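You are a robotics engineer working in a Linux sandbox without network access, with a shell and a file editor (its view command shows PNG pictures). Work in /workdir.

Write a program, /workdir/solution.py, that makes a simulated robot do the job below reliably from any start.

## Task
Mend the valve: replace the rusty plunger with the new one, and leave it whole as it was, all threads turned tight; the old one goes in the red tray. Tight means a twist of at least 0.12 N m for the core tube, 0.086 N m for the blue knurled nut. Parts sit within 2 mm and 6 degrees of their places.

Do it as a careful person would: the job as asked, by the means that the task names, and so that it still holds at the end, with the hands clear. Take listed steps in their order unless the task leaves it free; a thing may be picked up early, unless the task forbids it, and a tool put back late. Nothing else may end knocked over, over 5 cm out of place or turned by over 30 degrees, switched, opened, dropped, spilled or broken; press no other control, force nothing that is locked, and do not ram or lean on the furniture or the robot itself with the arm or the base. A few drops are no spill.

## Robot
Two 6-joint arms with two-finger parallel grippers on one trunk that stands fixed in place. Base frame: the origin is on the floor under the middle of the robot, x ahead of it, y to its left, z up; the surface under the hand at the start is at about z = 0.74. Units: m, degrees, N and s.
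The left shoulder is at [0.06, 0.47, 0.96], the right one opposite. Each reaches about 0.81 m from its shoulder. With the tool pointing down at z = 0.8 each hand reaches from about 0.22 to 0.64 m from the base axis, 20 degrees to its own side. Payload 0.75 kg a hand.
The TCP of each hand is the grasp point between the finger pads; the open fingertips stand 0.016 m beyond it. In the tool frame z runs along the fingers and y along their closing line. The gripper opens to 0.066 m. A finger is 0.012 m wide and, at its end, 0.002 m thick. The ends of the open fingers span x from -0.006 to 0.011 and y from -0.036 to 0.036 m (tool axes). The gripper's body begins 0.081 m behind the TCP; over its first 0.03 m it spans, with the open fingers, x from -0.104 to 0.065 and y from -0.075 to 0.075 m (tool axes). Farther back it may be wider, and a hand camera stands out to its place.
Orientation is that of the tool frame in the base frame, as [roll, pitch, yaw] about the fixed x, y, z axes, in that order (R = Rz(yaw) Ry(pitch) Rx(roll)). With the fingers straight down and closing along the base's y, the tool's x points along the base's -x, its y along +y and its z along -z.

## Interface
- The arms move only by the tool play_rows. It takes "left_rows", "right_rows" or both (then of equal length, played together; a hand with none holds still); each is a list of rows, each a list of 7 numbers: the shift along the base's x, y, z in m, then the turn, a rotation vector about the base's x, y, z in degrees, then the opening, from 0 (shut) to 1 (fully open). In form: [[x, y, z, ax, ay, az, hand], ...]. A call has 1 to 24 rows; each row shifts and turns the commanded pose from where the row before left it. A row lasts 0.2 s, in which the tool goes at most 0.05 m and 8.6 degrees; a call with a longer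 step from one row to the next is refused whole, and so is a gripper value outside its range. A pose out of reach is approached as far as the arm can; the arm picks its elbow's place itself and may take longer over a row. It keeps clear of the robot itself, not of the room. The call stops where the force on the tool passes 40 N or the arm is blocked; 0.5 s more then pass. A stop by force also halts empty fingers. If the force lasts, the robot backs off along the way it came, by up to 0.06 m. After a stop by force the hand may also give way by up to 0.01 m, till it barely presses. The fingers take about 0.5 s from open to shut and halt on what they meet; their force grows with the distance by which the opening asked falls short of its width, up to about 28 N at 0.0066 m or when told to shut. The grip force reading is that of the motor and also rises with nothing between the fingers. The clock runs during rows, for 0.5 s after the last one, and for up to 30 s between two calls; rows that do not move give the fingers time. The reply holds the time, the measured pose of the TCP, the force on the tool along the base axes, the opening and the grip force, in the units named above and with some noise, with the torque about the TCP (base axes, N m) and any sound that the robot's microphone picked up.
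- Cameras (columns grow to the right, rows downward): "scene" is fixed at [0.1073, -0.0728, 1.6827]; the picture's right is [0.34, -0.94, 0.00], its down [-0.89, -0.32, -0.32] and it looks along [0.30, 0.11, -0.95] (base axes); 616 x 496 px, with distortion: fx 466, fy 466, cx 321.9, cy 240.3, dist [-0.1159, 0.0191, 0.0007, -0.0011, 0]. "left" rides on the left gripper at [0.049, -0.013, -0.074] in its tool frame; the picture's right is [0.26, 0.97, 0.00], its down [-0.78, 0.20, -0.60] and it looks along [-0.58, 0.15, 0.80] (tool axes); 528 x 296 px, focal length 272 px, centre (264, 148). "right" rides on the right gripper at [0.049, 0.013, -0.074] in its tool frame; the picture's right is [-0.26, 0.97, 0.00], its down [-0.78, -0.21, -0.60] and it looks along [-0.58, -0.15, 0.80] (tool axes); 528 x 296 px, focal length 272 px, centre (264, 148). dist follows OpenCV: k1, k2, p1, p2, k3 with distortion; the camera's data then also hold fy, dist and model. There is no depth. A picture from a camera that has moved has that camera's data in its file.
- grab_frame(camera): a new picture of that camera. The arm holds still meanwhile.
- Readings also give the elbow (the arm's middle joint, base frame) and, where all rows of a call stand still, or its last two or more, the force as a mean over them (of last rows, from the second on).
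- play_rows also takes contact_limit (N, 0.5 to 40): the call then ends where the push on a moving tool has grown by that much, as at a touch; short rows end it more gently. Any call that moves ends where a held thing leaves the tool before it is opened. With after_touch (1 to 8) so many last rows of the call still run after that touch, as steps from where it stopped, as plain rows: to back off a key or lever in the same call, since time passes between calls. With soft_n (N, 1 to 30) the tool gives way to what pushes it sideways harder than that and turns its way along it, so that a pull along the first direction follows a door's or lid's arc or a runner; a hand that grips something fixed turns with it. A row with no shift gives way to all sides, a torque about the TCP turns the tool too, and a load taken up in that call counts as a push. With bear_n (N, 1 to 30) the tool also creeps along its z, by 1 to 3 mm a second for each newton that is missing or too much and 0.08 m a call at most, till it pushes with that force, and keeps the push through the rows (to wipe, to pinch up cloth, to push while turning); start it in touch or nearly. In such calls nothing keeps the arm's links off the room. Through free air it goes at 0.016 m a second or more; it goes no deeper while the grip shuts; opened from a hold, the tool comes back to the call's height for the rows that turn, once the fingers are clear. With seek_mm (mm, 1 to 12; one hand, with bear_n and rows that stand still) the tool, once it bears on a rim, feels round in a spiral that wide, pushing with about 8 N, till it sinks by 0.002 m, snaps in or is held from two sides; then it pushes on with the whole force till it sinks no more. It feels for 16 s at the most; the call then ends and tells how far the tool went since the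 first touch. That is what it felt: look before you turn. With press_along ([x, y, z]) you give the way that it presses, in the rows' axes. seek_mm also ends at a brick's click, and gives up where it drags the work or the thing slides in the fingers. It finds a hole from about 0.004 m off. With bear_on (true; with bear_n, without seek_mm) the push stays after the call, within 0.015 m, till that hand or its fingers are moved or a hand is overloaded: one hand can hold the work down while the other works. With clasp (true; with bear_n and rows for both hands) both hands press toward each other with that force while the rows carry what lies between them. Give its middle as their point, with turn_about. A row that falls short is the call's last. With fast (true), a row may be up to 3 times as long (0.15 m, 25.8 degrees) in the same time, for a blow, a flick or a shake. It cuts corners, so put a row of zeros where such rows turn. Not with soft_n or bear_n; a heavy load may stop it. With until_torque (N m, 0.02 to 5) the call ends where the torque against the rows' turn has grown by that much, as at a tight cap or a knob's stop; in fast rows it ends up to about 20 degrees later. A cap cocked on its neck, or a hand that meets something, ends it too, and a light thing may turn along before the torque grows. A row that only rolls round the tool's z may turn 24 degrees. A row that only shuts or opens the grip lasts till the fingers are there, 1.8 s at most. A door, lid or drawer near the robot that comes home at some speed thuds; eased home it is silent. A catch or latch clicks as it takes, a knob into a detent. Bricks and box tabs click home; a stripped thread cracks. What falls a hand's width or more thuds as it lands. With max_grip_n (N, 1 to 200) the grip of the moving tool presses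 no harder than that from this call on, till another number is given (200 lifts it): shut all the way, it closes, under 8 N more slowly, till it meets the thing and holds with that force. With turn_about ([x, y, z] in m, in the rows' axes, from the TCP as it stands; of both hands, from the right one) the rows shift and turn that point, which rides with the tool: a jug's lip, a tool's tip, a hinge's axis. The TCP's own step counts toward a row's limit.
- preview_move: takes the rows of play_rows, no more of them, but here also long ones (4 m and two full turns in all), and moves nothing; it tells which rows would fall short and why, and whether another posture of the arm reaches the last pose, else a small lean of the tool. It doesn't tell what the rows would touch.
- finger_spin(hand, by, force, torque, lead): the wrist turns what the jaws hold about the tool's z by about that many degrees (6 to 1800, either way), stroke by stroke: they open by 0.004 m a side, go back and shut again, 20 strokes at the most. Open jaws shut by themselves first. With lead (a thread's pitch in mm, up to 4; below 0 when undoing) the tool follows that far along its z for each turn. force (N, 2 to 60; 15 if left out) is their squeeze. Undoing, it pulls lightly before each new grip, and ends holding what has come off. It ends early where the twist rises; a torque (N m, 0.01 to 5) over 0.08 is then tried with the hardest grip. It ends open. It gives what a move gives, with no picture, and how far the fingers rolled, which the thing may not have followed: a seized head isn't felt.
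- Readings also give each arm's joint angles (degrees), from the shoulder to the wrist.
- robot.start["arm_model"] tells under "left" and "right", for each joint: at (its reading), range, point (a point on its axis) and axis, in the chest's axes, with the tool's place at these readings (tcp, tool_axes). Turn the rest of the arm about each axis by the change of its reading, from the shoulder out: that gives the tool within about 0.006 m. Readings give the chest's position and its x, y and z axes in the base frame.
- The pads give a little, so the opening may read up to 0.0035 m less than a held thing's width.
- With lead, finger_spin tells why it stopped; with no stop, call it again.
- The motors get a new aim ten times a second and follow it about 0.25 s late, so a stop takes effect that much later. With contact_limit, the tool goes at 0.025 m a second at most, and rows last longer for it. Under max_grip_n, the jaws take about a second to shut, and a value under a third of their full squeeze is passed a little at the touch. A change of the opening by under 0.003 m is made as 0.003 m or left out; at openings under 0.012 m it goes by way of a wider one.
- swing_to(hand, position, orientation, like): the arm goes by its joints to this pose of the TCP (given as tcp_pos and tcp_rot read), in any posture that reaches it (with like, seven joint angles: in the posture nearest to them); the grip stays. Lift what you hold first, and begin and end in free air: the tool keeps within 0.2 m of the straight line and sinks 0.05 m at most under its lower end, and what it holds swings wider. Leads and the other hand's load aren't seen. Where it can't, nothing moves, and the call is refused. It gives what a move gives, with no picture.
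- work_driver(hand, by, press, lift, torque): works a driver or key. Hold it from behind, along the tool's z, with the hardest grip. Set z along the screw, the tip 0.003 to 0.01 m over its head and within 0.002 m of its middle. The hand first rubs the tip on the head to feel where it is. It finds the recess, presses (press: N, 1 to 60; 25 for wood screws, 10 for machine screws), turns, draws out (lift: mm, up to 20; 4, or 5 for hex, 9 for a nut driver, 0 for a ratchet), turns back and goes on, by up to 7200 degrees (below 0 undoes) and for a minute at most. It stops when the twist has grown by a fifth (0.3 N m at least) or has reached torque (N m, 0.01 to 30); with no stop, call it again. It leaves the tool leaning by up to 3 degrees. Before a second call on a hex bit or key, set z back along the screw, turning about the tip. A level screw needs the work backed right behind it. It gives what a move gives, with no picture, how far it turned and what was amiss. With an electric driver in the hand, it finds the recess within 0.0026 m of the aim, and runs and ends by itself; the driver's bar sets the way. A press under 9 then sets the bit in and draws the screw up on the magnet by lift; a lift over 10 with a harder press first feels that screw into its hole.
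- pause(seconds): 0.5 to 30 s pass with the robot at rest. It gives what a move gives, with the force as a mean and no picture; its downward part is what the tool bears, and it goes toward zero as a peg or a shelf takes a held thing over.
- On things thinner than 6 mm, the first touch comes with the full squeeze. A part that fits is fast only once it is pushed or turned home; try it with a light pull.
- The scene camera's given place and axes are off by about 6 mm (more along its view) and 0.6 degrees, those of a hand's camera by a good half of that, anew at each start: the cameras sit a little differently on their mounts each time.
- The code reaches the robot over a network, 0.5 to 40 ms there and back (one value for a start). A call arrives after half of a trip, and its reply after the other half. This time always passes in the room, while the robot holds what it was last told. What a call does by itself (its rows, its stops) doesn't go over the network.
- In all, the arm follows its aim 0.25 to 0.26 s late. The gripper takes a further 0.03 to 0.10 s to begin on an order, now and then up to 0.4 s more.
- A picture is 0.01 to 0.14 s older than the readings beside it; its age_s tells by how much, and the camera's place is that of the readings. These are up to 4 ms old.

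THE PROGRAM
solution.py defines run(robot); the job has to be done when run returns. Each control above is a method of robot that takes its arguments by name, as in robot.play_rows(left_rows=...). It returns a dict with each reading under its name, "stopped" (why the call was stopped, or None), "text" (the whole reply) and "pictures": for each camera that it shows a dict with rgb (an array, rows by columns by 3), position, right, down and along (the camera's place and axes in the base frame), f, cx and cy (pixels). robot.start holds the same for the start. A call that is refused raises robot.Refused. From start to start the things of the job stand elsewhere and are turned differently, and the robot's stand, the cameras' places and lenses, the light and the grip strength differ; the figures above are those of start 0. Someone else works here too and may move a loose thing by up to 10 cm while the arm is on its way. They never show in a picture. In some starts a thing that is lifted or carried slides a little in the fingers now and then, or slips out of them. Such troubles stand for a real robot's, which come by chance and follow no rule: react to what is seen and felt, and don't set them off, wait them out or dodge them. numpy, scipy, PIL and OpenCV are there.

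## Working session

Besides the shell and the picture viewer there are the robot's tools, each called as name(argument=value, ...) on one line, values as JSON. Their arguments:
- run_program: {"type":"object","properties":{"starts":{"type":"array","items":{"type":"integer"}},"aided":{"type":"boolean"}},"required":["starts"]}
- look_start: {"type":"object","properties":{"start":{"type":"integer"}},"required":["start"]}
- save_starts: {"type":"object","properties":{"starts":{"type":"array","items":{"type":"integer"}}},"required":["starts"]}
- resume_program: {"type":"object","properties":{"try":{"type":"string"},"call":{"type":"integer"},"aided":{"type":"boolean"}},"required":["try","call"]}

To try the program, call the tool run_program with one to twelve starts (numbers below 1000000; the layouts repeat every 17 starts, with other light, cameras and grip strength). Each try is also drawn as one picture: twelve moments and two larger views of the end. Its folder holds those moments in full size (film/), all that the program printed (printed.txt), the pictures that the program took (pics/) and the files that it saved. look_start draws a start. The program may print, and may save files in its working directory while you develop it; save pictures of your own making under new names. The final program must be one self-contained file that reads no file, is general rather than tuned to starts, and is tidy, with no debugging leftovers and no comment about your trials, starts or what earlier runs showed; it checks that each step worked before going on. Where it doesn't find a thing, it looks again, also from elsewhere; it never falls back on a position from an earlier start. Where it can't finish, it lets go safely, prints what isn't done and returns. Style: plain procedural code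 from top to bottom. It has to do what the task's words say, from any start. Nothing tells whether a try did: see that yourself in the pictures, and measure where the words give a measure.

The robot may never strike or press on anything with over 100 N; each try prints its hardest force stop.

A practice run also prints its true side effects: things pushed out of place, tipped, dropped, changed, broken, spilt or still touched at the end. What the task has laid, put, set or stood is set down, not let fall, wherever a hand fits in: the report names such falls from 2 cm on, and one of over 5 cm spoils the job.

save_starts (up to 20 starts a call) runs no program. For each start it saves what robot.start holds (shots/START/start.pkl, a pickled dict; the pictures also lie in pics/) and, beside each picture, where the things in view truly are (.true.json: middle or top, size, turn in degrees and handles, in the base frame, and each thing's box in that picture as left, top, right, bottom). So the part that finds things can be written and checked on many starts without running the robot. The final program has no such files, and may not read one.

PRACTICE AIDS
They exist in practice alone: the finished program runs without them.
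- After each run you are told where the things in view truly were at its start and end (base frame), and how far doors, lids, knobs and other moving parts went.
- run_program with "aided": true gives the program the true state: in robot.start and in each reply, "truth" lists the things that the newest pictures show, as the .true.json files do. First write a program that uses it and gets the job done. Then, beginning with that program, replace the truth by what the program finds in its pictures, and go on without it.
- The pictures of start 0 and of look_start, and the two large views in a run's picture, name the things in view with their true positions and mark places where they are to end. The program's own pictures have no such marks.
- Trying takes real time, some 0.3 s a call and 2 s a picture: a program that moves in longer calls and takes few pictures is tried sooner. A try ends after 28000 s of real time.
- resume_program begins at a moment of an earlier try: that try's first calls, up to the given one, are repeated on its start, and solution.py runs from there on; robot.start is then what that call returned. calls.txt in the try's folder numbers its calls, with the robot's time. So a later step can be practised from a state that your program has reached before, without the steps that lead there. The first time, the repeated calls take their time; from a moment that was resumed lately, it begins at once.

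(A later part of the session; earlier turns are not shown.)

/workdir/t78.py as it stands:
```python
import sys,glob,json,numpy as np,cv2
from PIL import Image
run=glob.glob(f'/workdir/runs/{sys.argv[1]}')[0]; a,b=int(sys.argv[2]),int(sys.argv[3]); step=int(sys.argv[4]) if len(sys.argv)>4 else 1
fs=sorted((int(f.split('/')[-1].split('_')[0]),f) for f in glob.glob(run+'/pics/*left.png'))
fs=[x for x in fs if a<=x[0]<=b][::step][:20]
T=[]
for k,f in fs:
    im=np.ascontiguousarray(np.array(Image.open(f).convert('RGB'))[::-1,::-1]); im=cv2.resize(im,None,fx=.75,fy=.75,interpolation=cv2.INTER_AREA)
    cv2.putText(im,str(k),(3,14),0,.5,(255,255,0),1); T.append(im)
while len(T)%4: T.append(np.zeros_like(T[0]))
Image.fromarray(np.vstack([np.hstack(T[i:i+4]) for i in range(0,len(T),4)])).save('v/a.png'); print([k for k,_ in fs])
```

View /workdir/v/b.png

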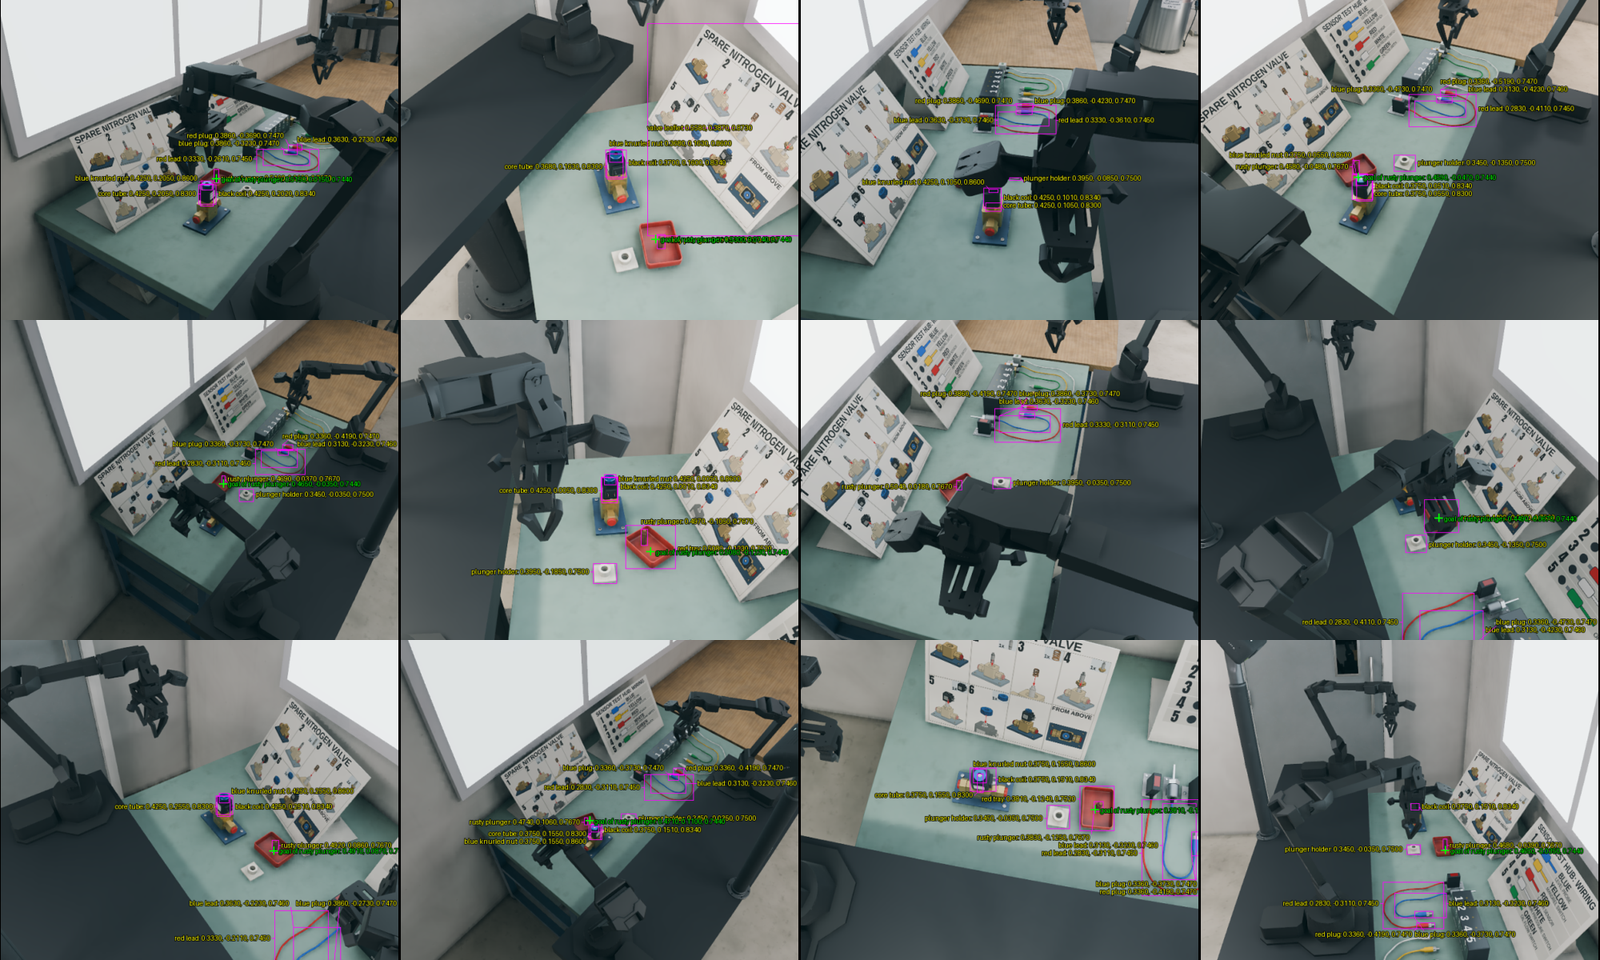

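View /workdir/runs/069_start414/film.png

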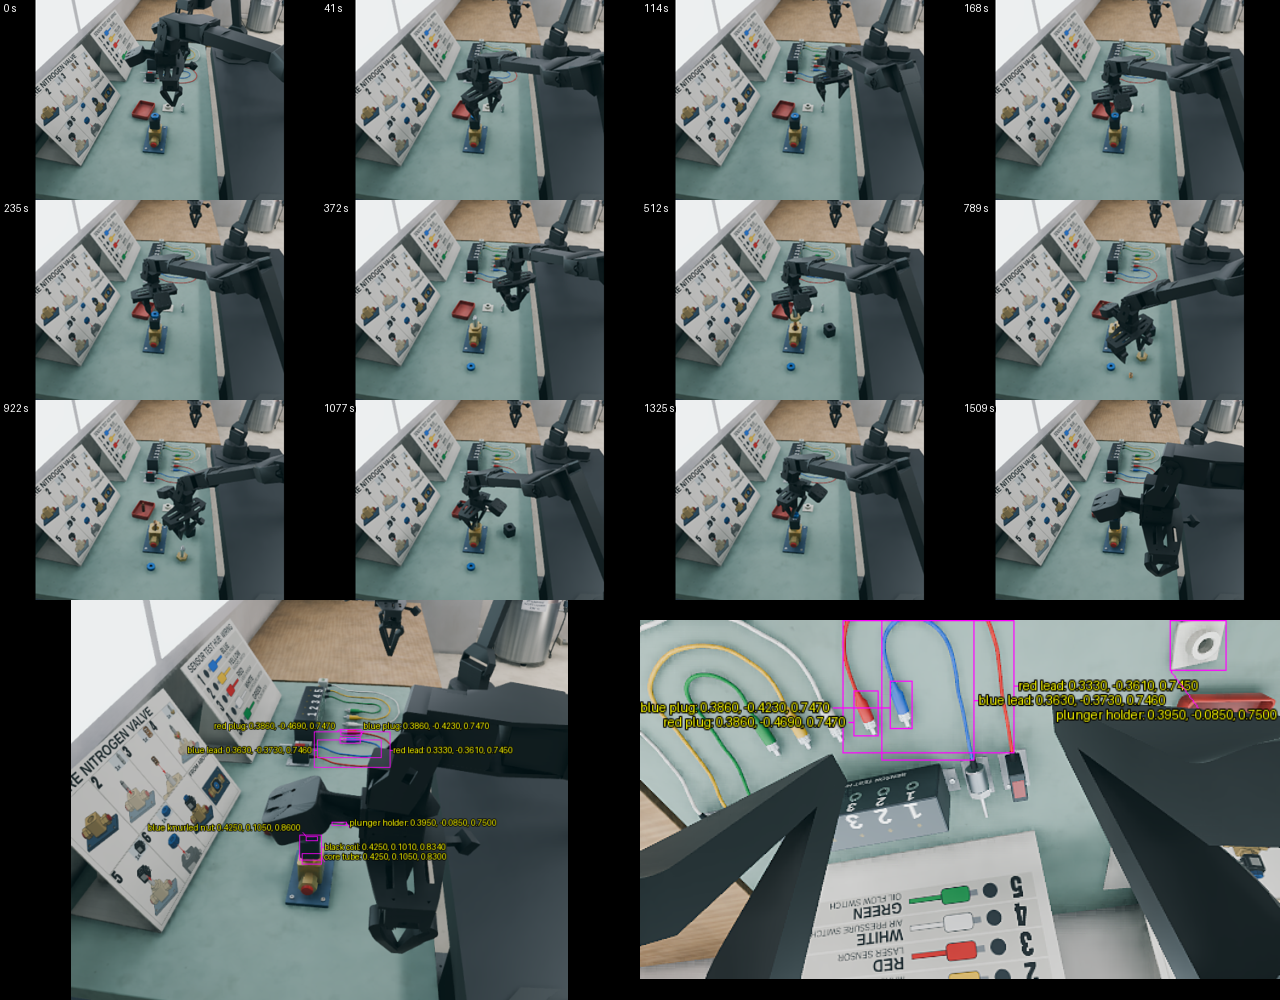

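View /workdir/v/a.png

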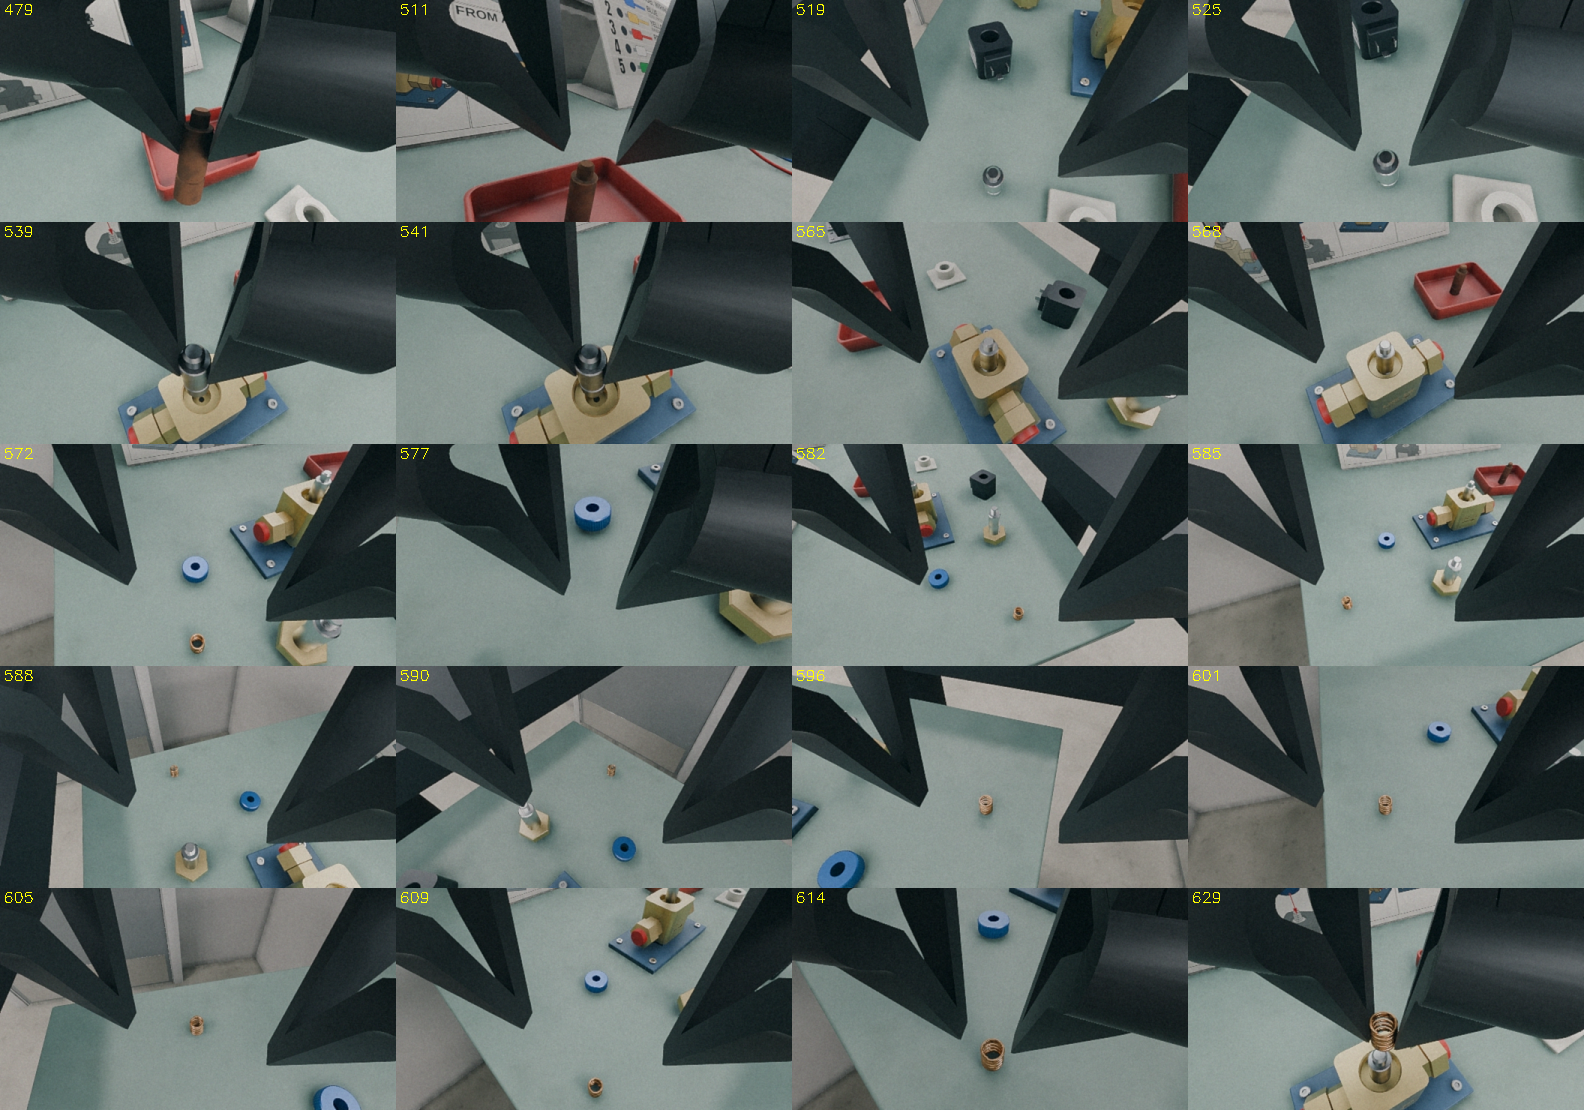

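```bash
cd /workdir; cat > t99.py <<'E'
import glob,numpy as np,cv2
from PIL import Image
T=[]
for run in sorted(glob.glob('runs/06[89]_start4*')):
    fs=sorted((int(f.split('/')[-1].split('_')[0]),f) for f in glob.glob(run+'/pics/*left.png'))
    ks=[k for k,_ in fs]
    # groups of two pictures two calls apart: a held part is lined up over the valve
    ends=[i for i in range(1,len(ks)-1) if ks[i]-ks[i-1]==2 and ks[i+1]-ks[i]>8 and ks[i]>450]
    # the tube's group is the first one followed by a long stretch of turning
    tube=next(i for i in ends if ks[i+1]-ks[i]>=45)
    i=[e for e in ends if e<tube][-1]
    k,f=fs[i+1]
    im=np.array(Image.open(f).convert('RGB'))[::-1,::-1]
    im=np.ascontiguousarray(cv2.resize(im[110:270,184:344],(260,260),interpolation=cv2.INTER_CUBIC))
    cv2.putText(im,f'{run[-3:]}:{k}',(3,16),0,.6,(255,255,0),2); T.append(im)
Image.fromarray(np.vstack([np.hstack(T[i:i+6]) for i in range(0,24,6)])).save('v/b.png')
E
python t99.py; python t78.py 069_start422 490 600; cp v/a.png v/c.png;  python t78.py 069_start423 340 450; md5sum solution.py runs/069_start412/solution.py runs/068_start400/solution.py
```

```text
[490, 497, 500, 503, 506, 512, 516, 520, 524, 528, 532, 538, 543, 559, 561, 591, 594, 599]
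[342, 378, 381, 384, 387, 392, 396, 400, 406, 411, 427, 447]
5191873cc64b3075a48527a44ec9ad5e  solution.py
5191873cc64b3075a48527a44ec9ad5e  runs/069_start412/solution.py
5191873cc64b3075a48527a44ec9ad5e  runs/068_start400/solution.py
```

View /workdir/v/b.png

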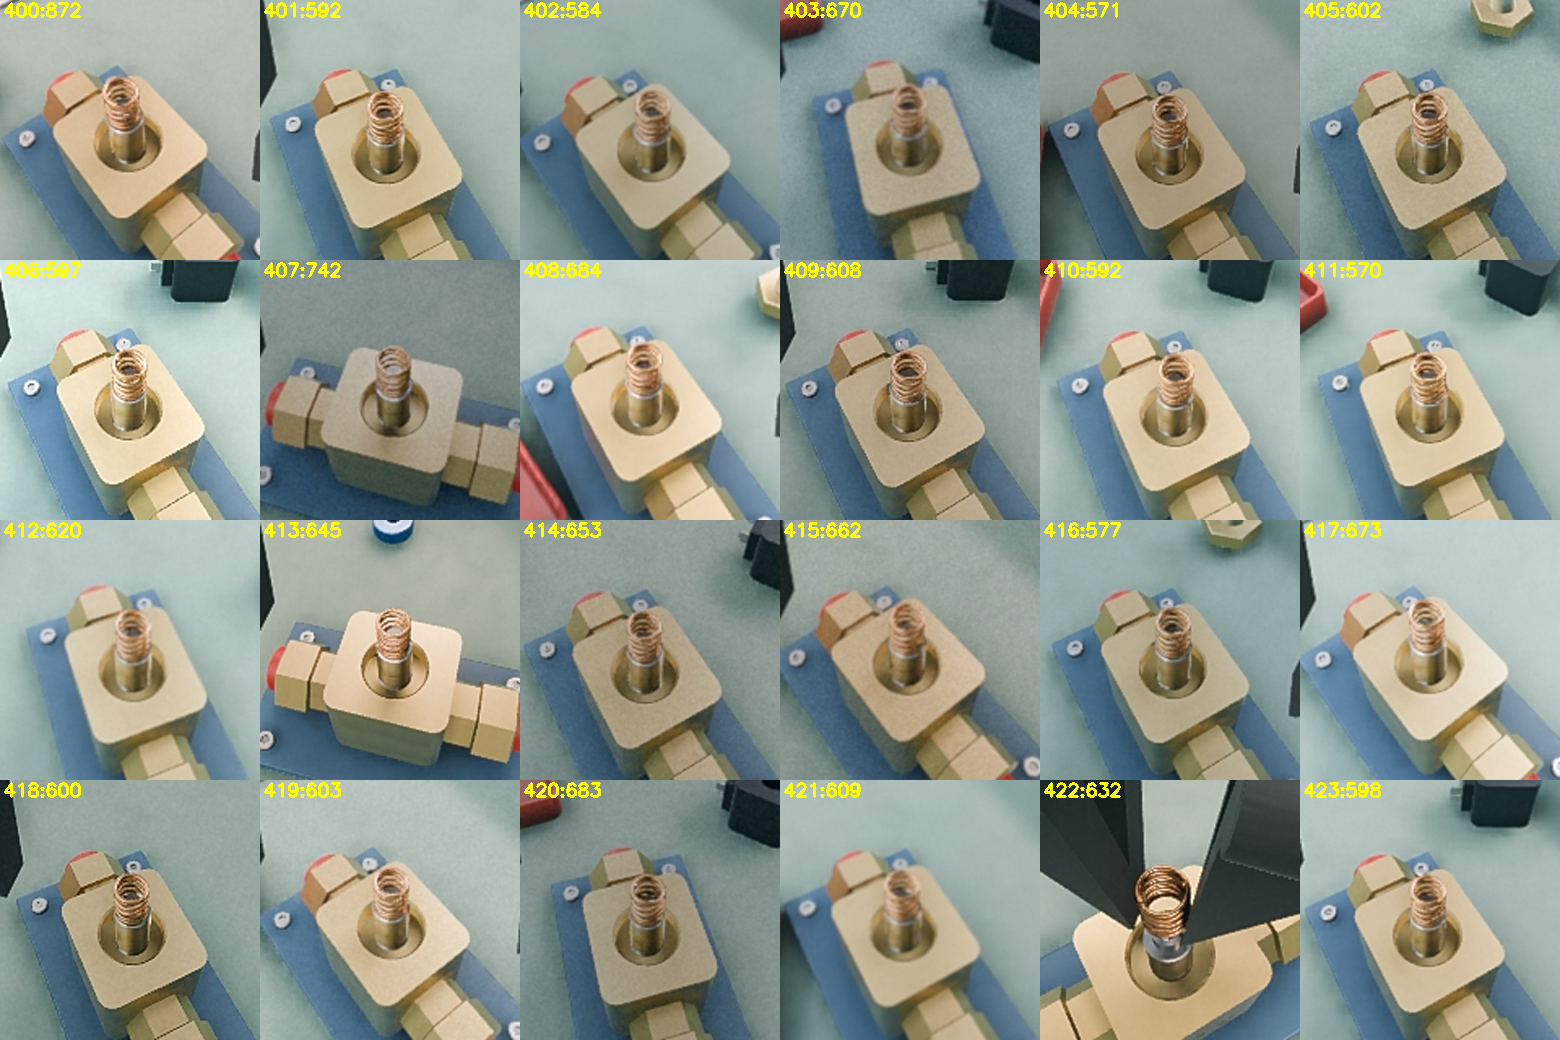

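View /workdir/v/c.png

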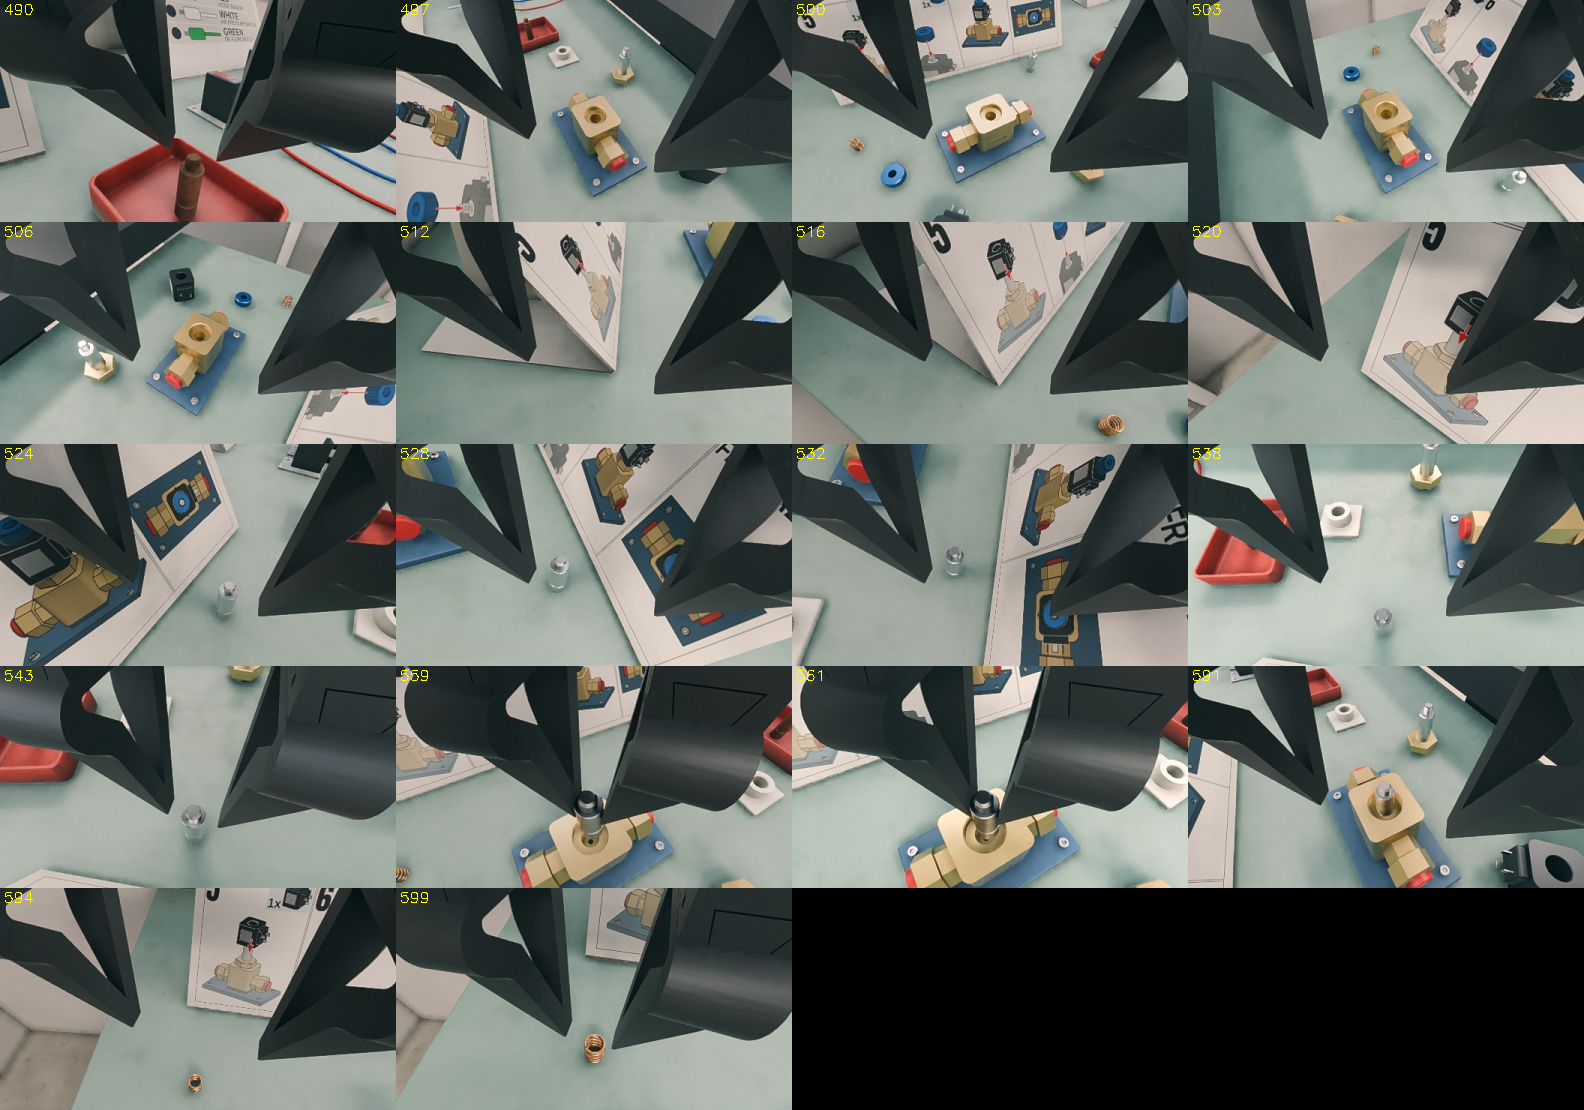

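```bash
cd /workdir; python t78.py 069_start422 660 696; cp v/a.png v/c.png; python t78.py 069_start423 598 750; python - <<'E'
from PIL import Image
a=Image.open('v/c.png');b=Image.open('v/a.png')
o=Image.new('RGB',(a.width,a.height+b.height));o.paste(a,(0,0));o.paste(b,(0,a.height));o.save('v/b.png')
E
grep -n -i -E "open\(|truth|pickle|import " solution.py
```

```text
[662, 665, 668, 673, 693, 695]
[598, 601, 606, 623, 644, 649, 653, 657, 663, 668, 689, 692, 696, 699, 703, 707, 711, 716, 720, 725]
5:from types import SimpleNamespace
7:import cv2
8:import numpy as np
9:from scipy.optimize import least_squares
10:from scipy.spatial import ConvexHull
11:from scipy.spatial.transform import Rotation
```

View /workdir/v/b.png

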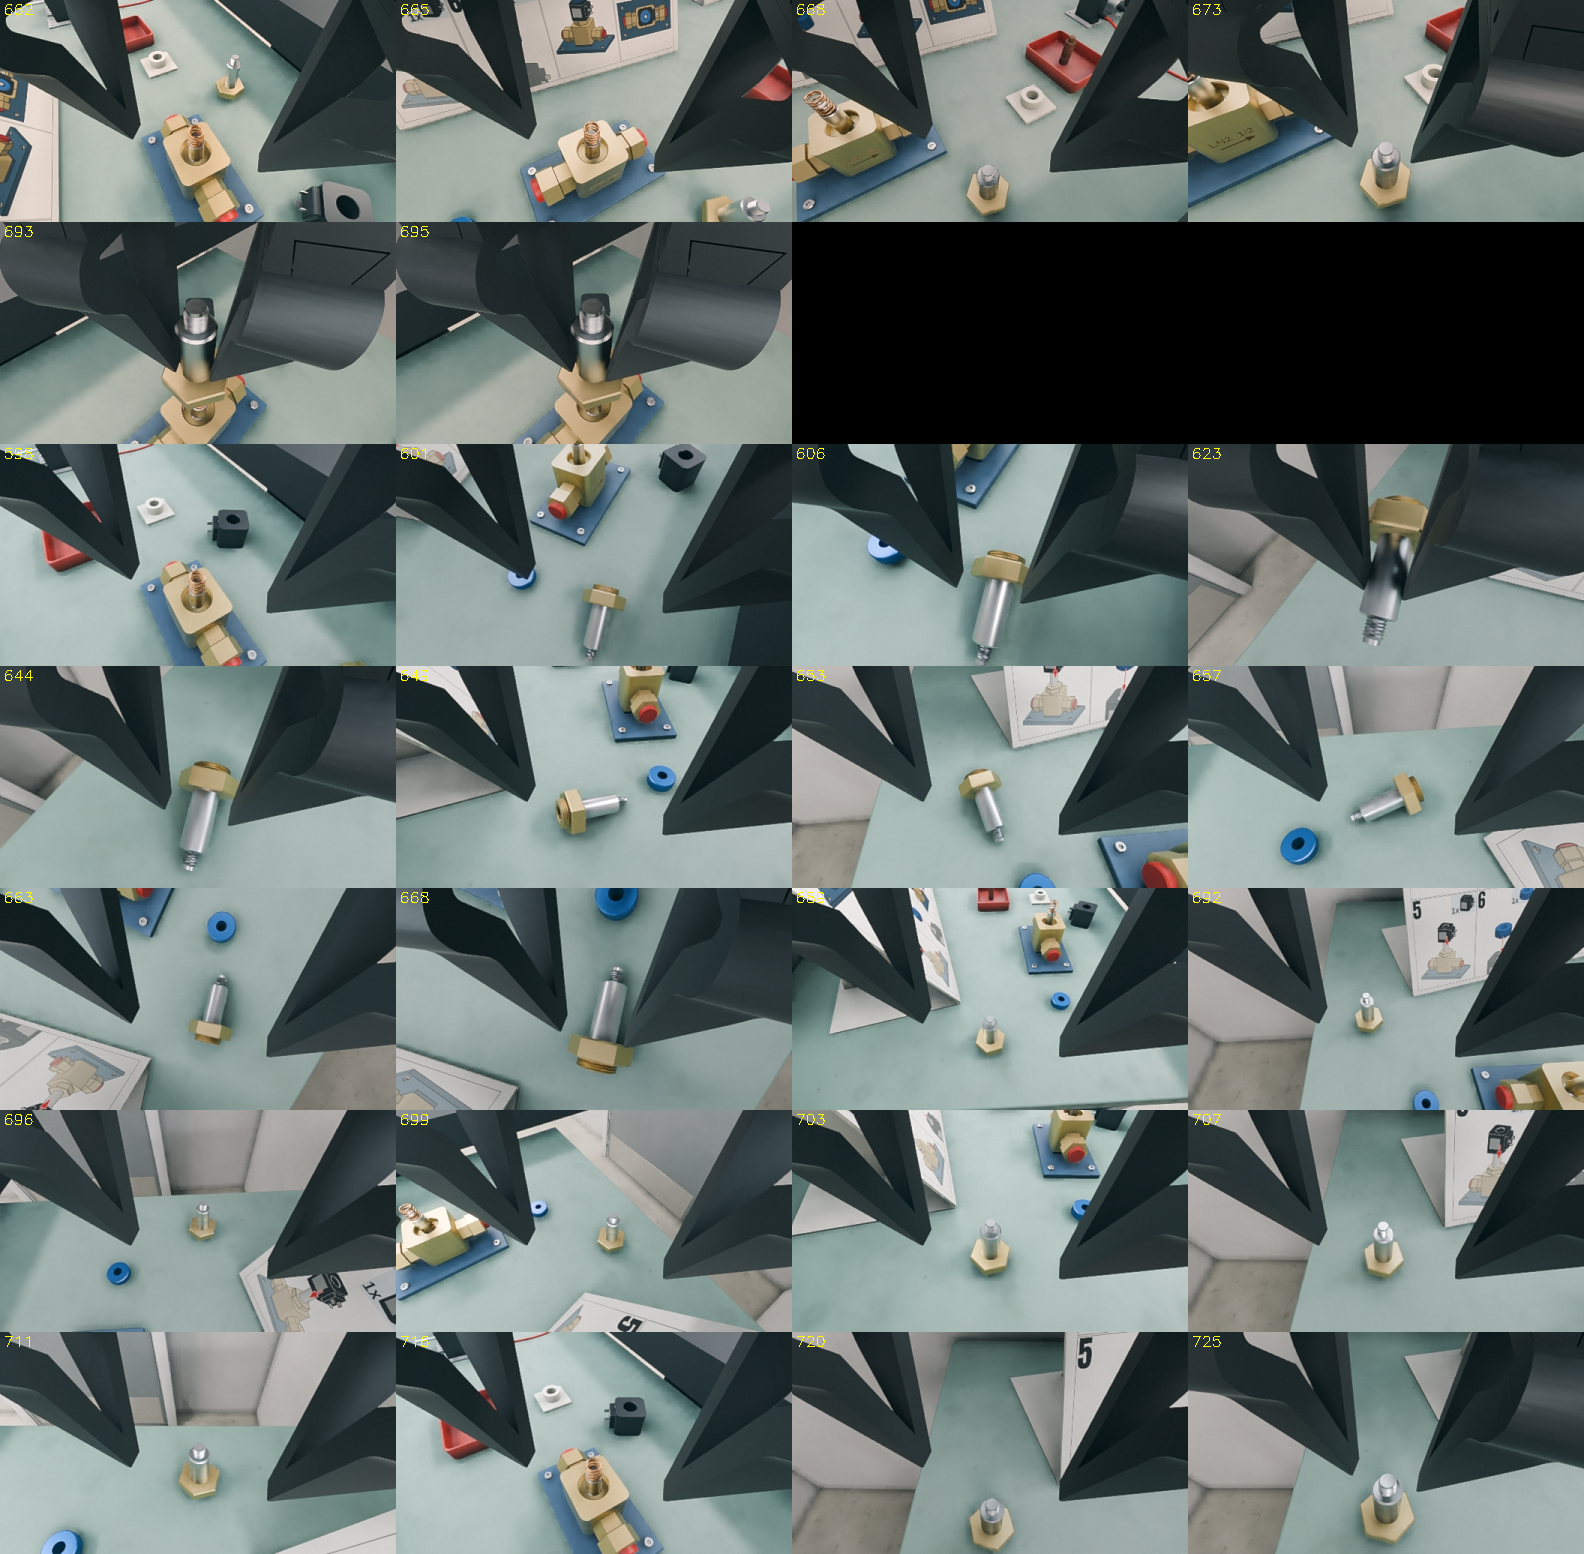

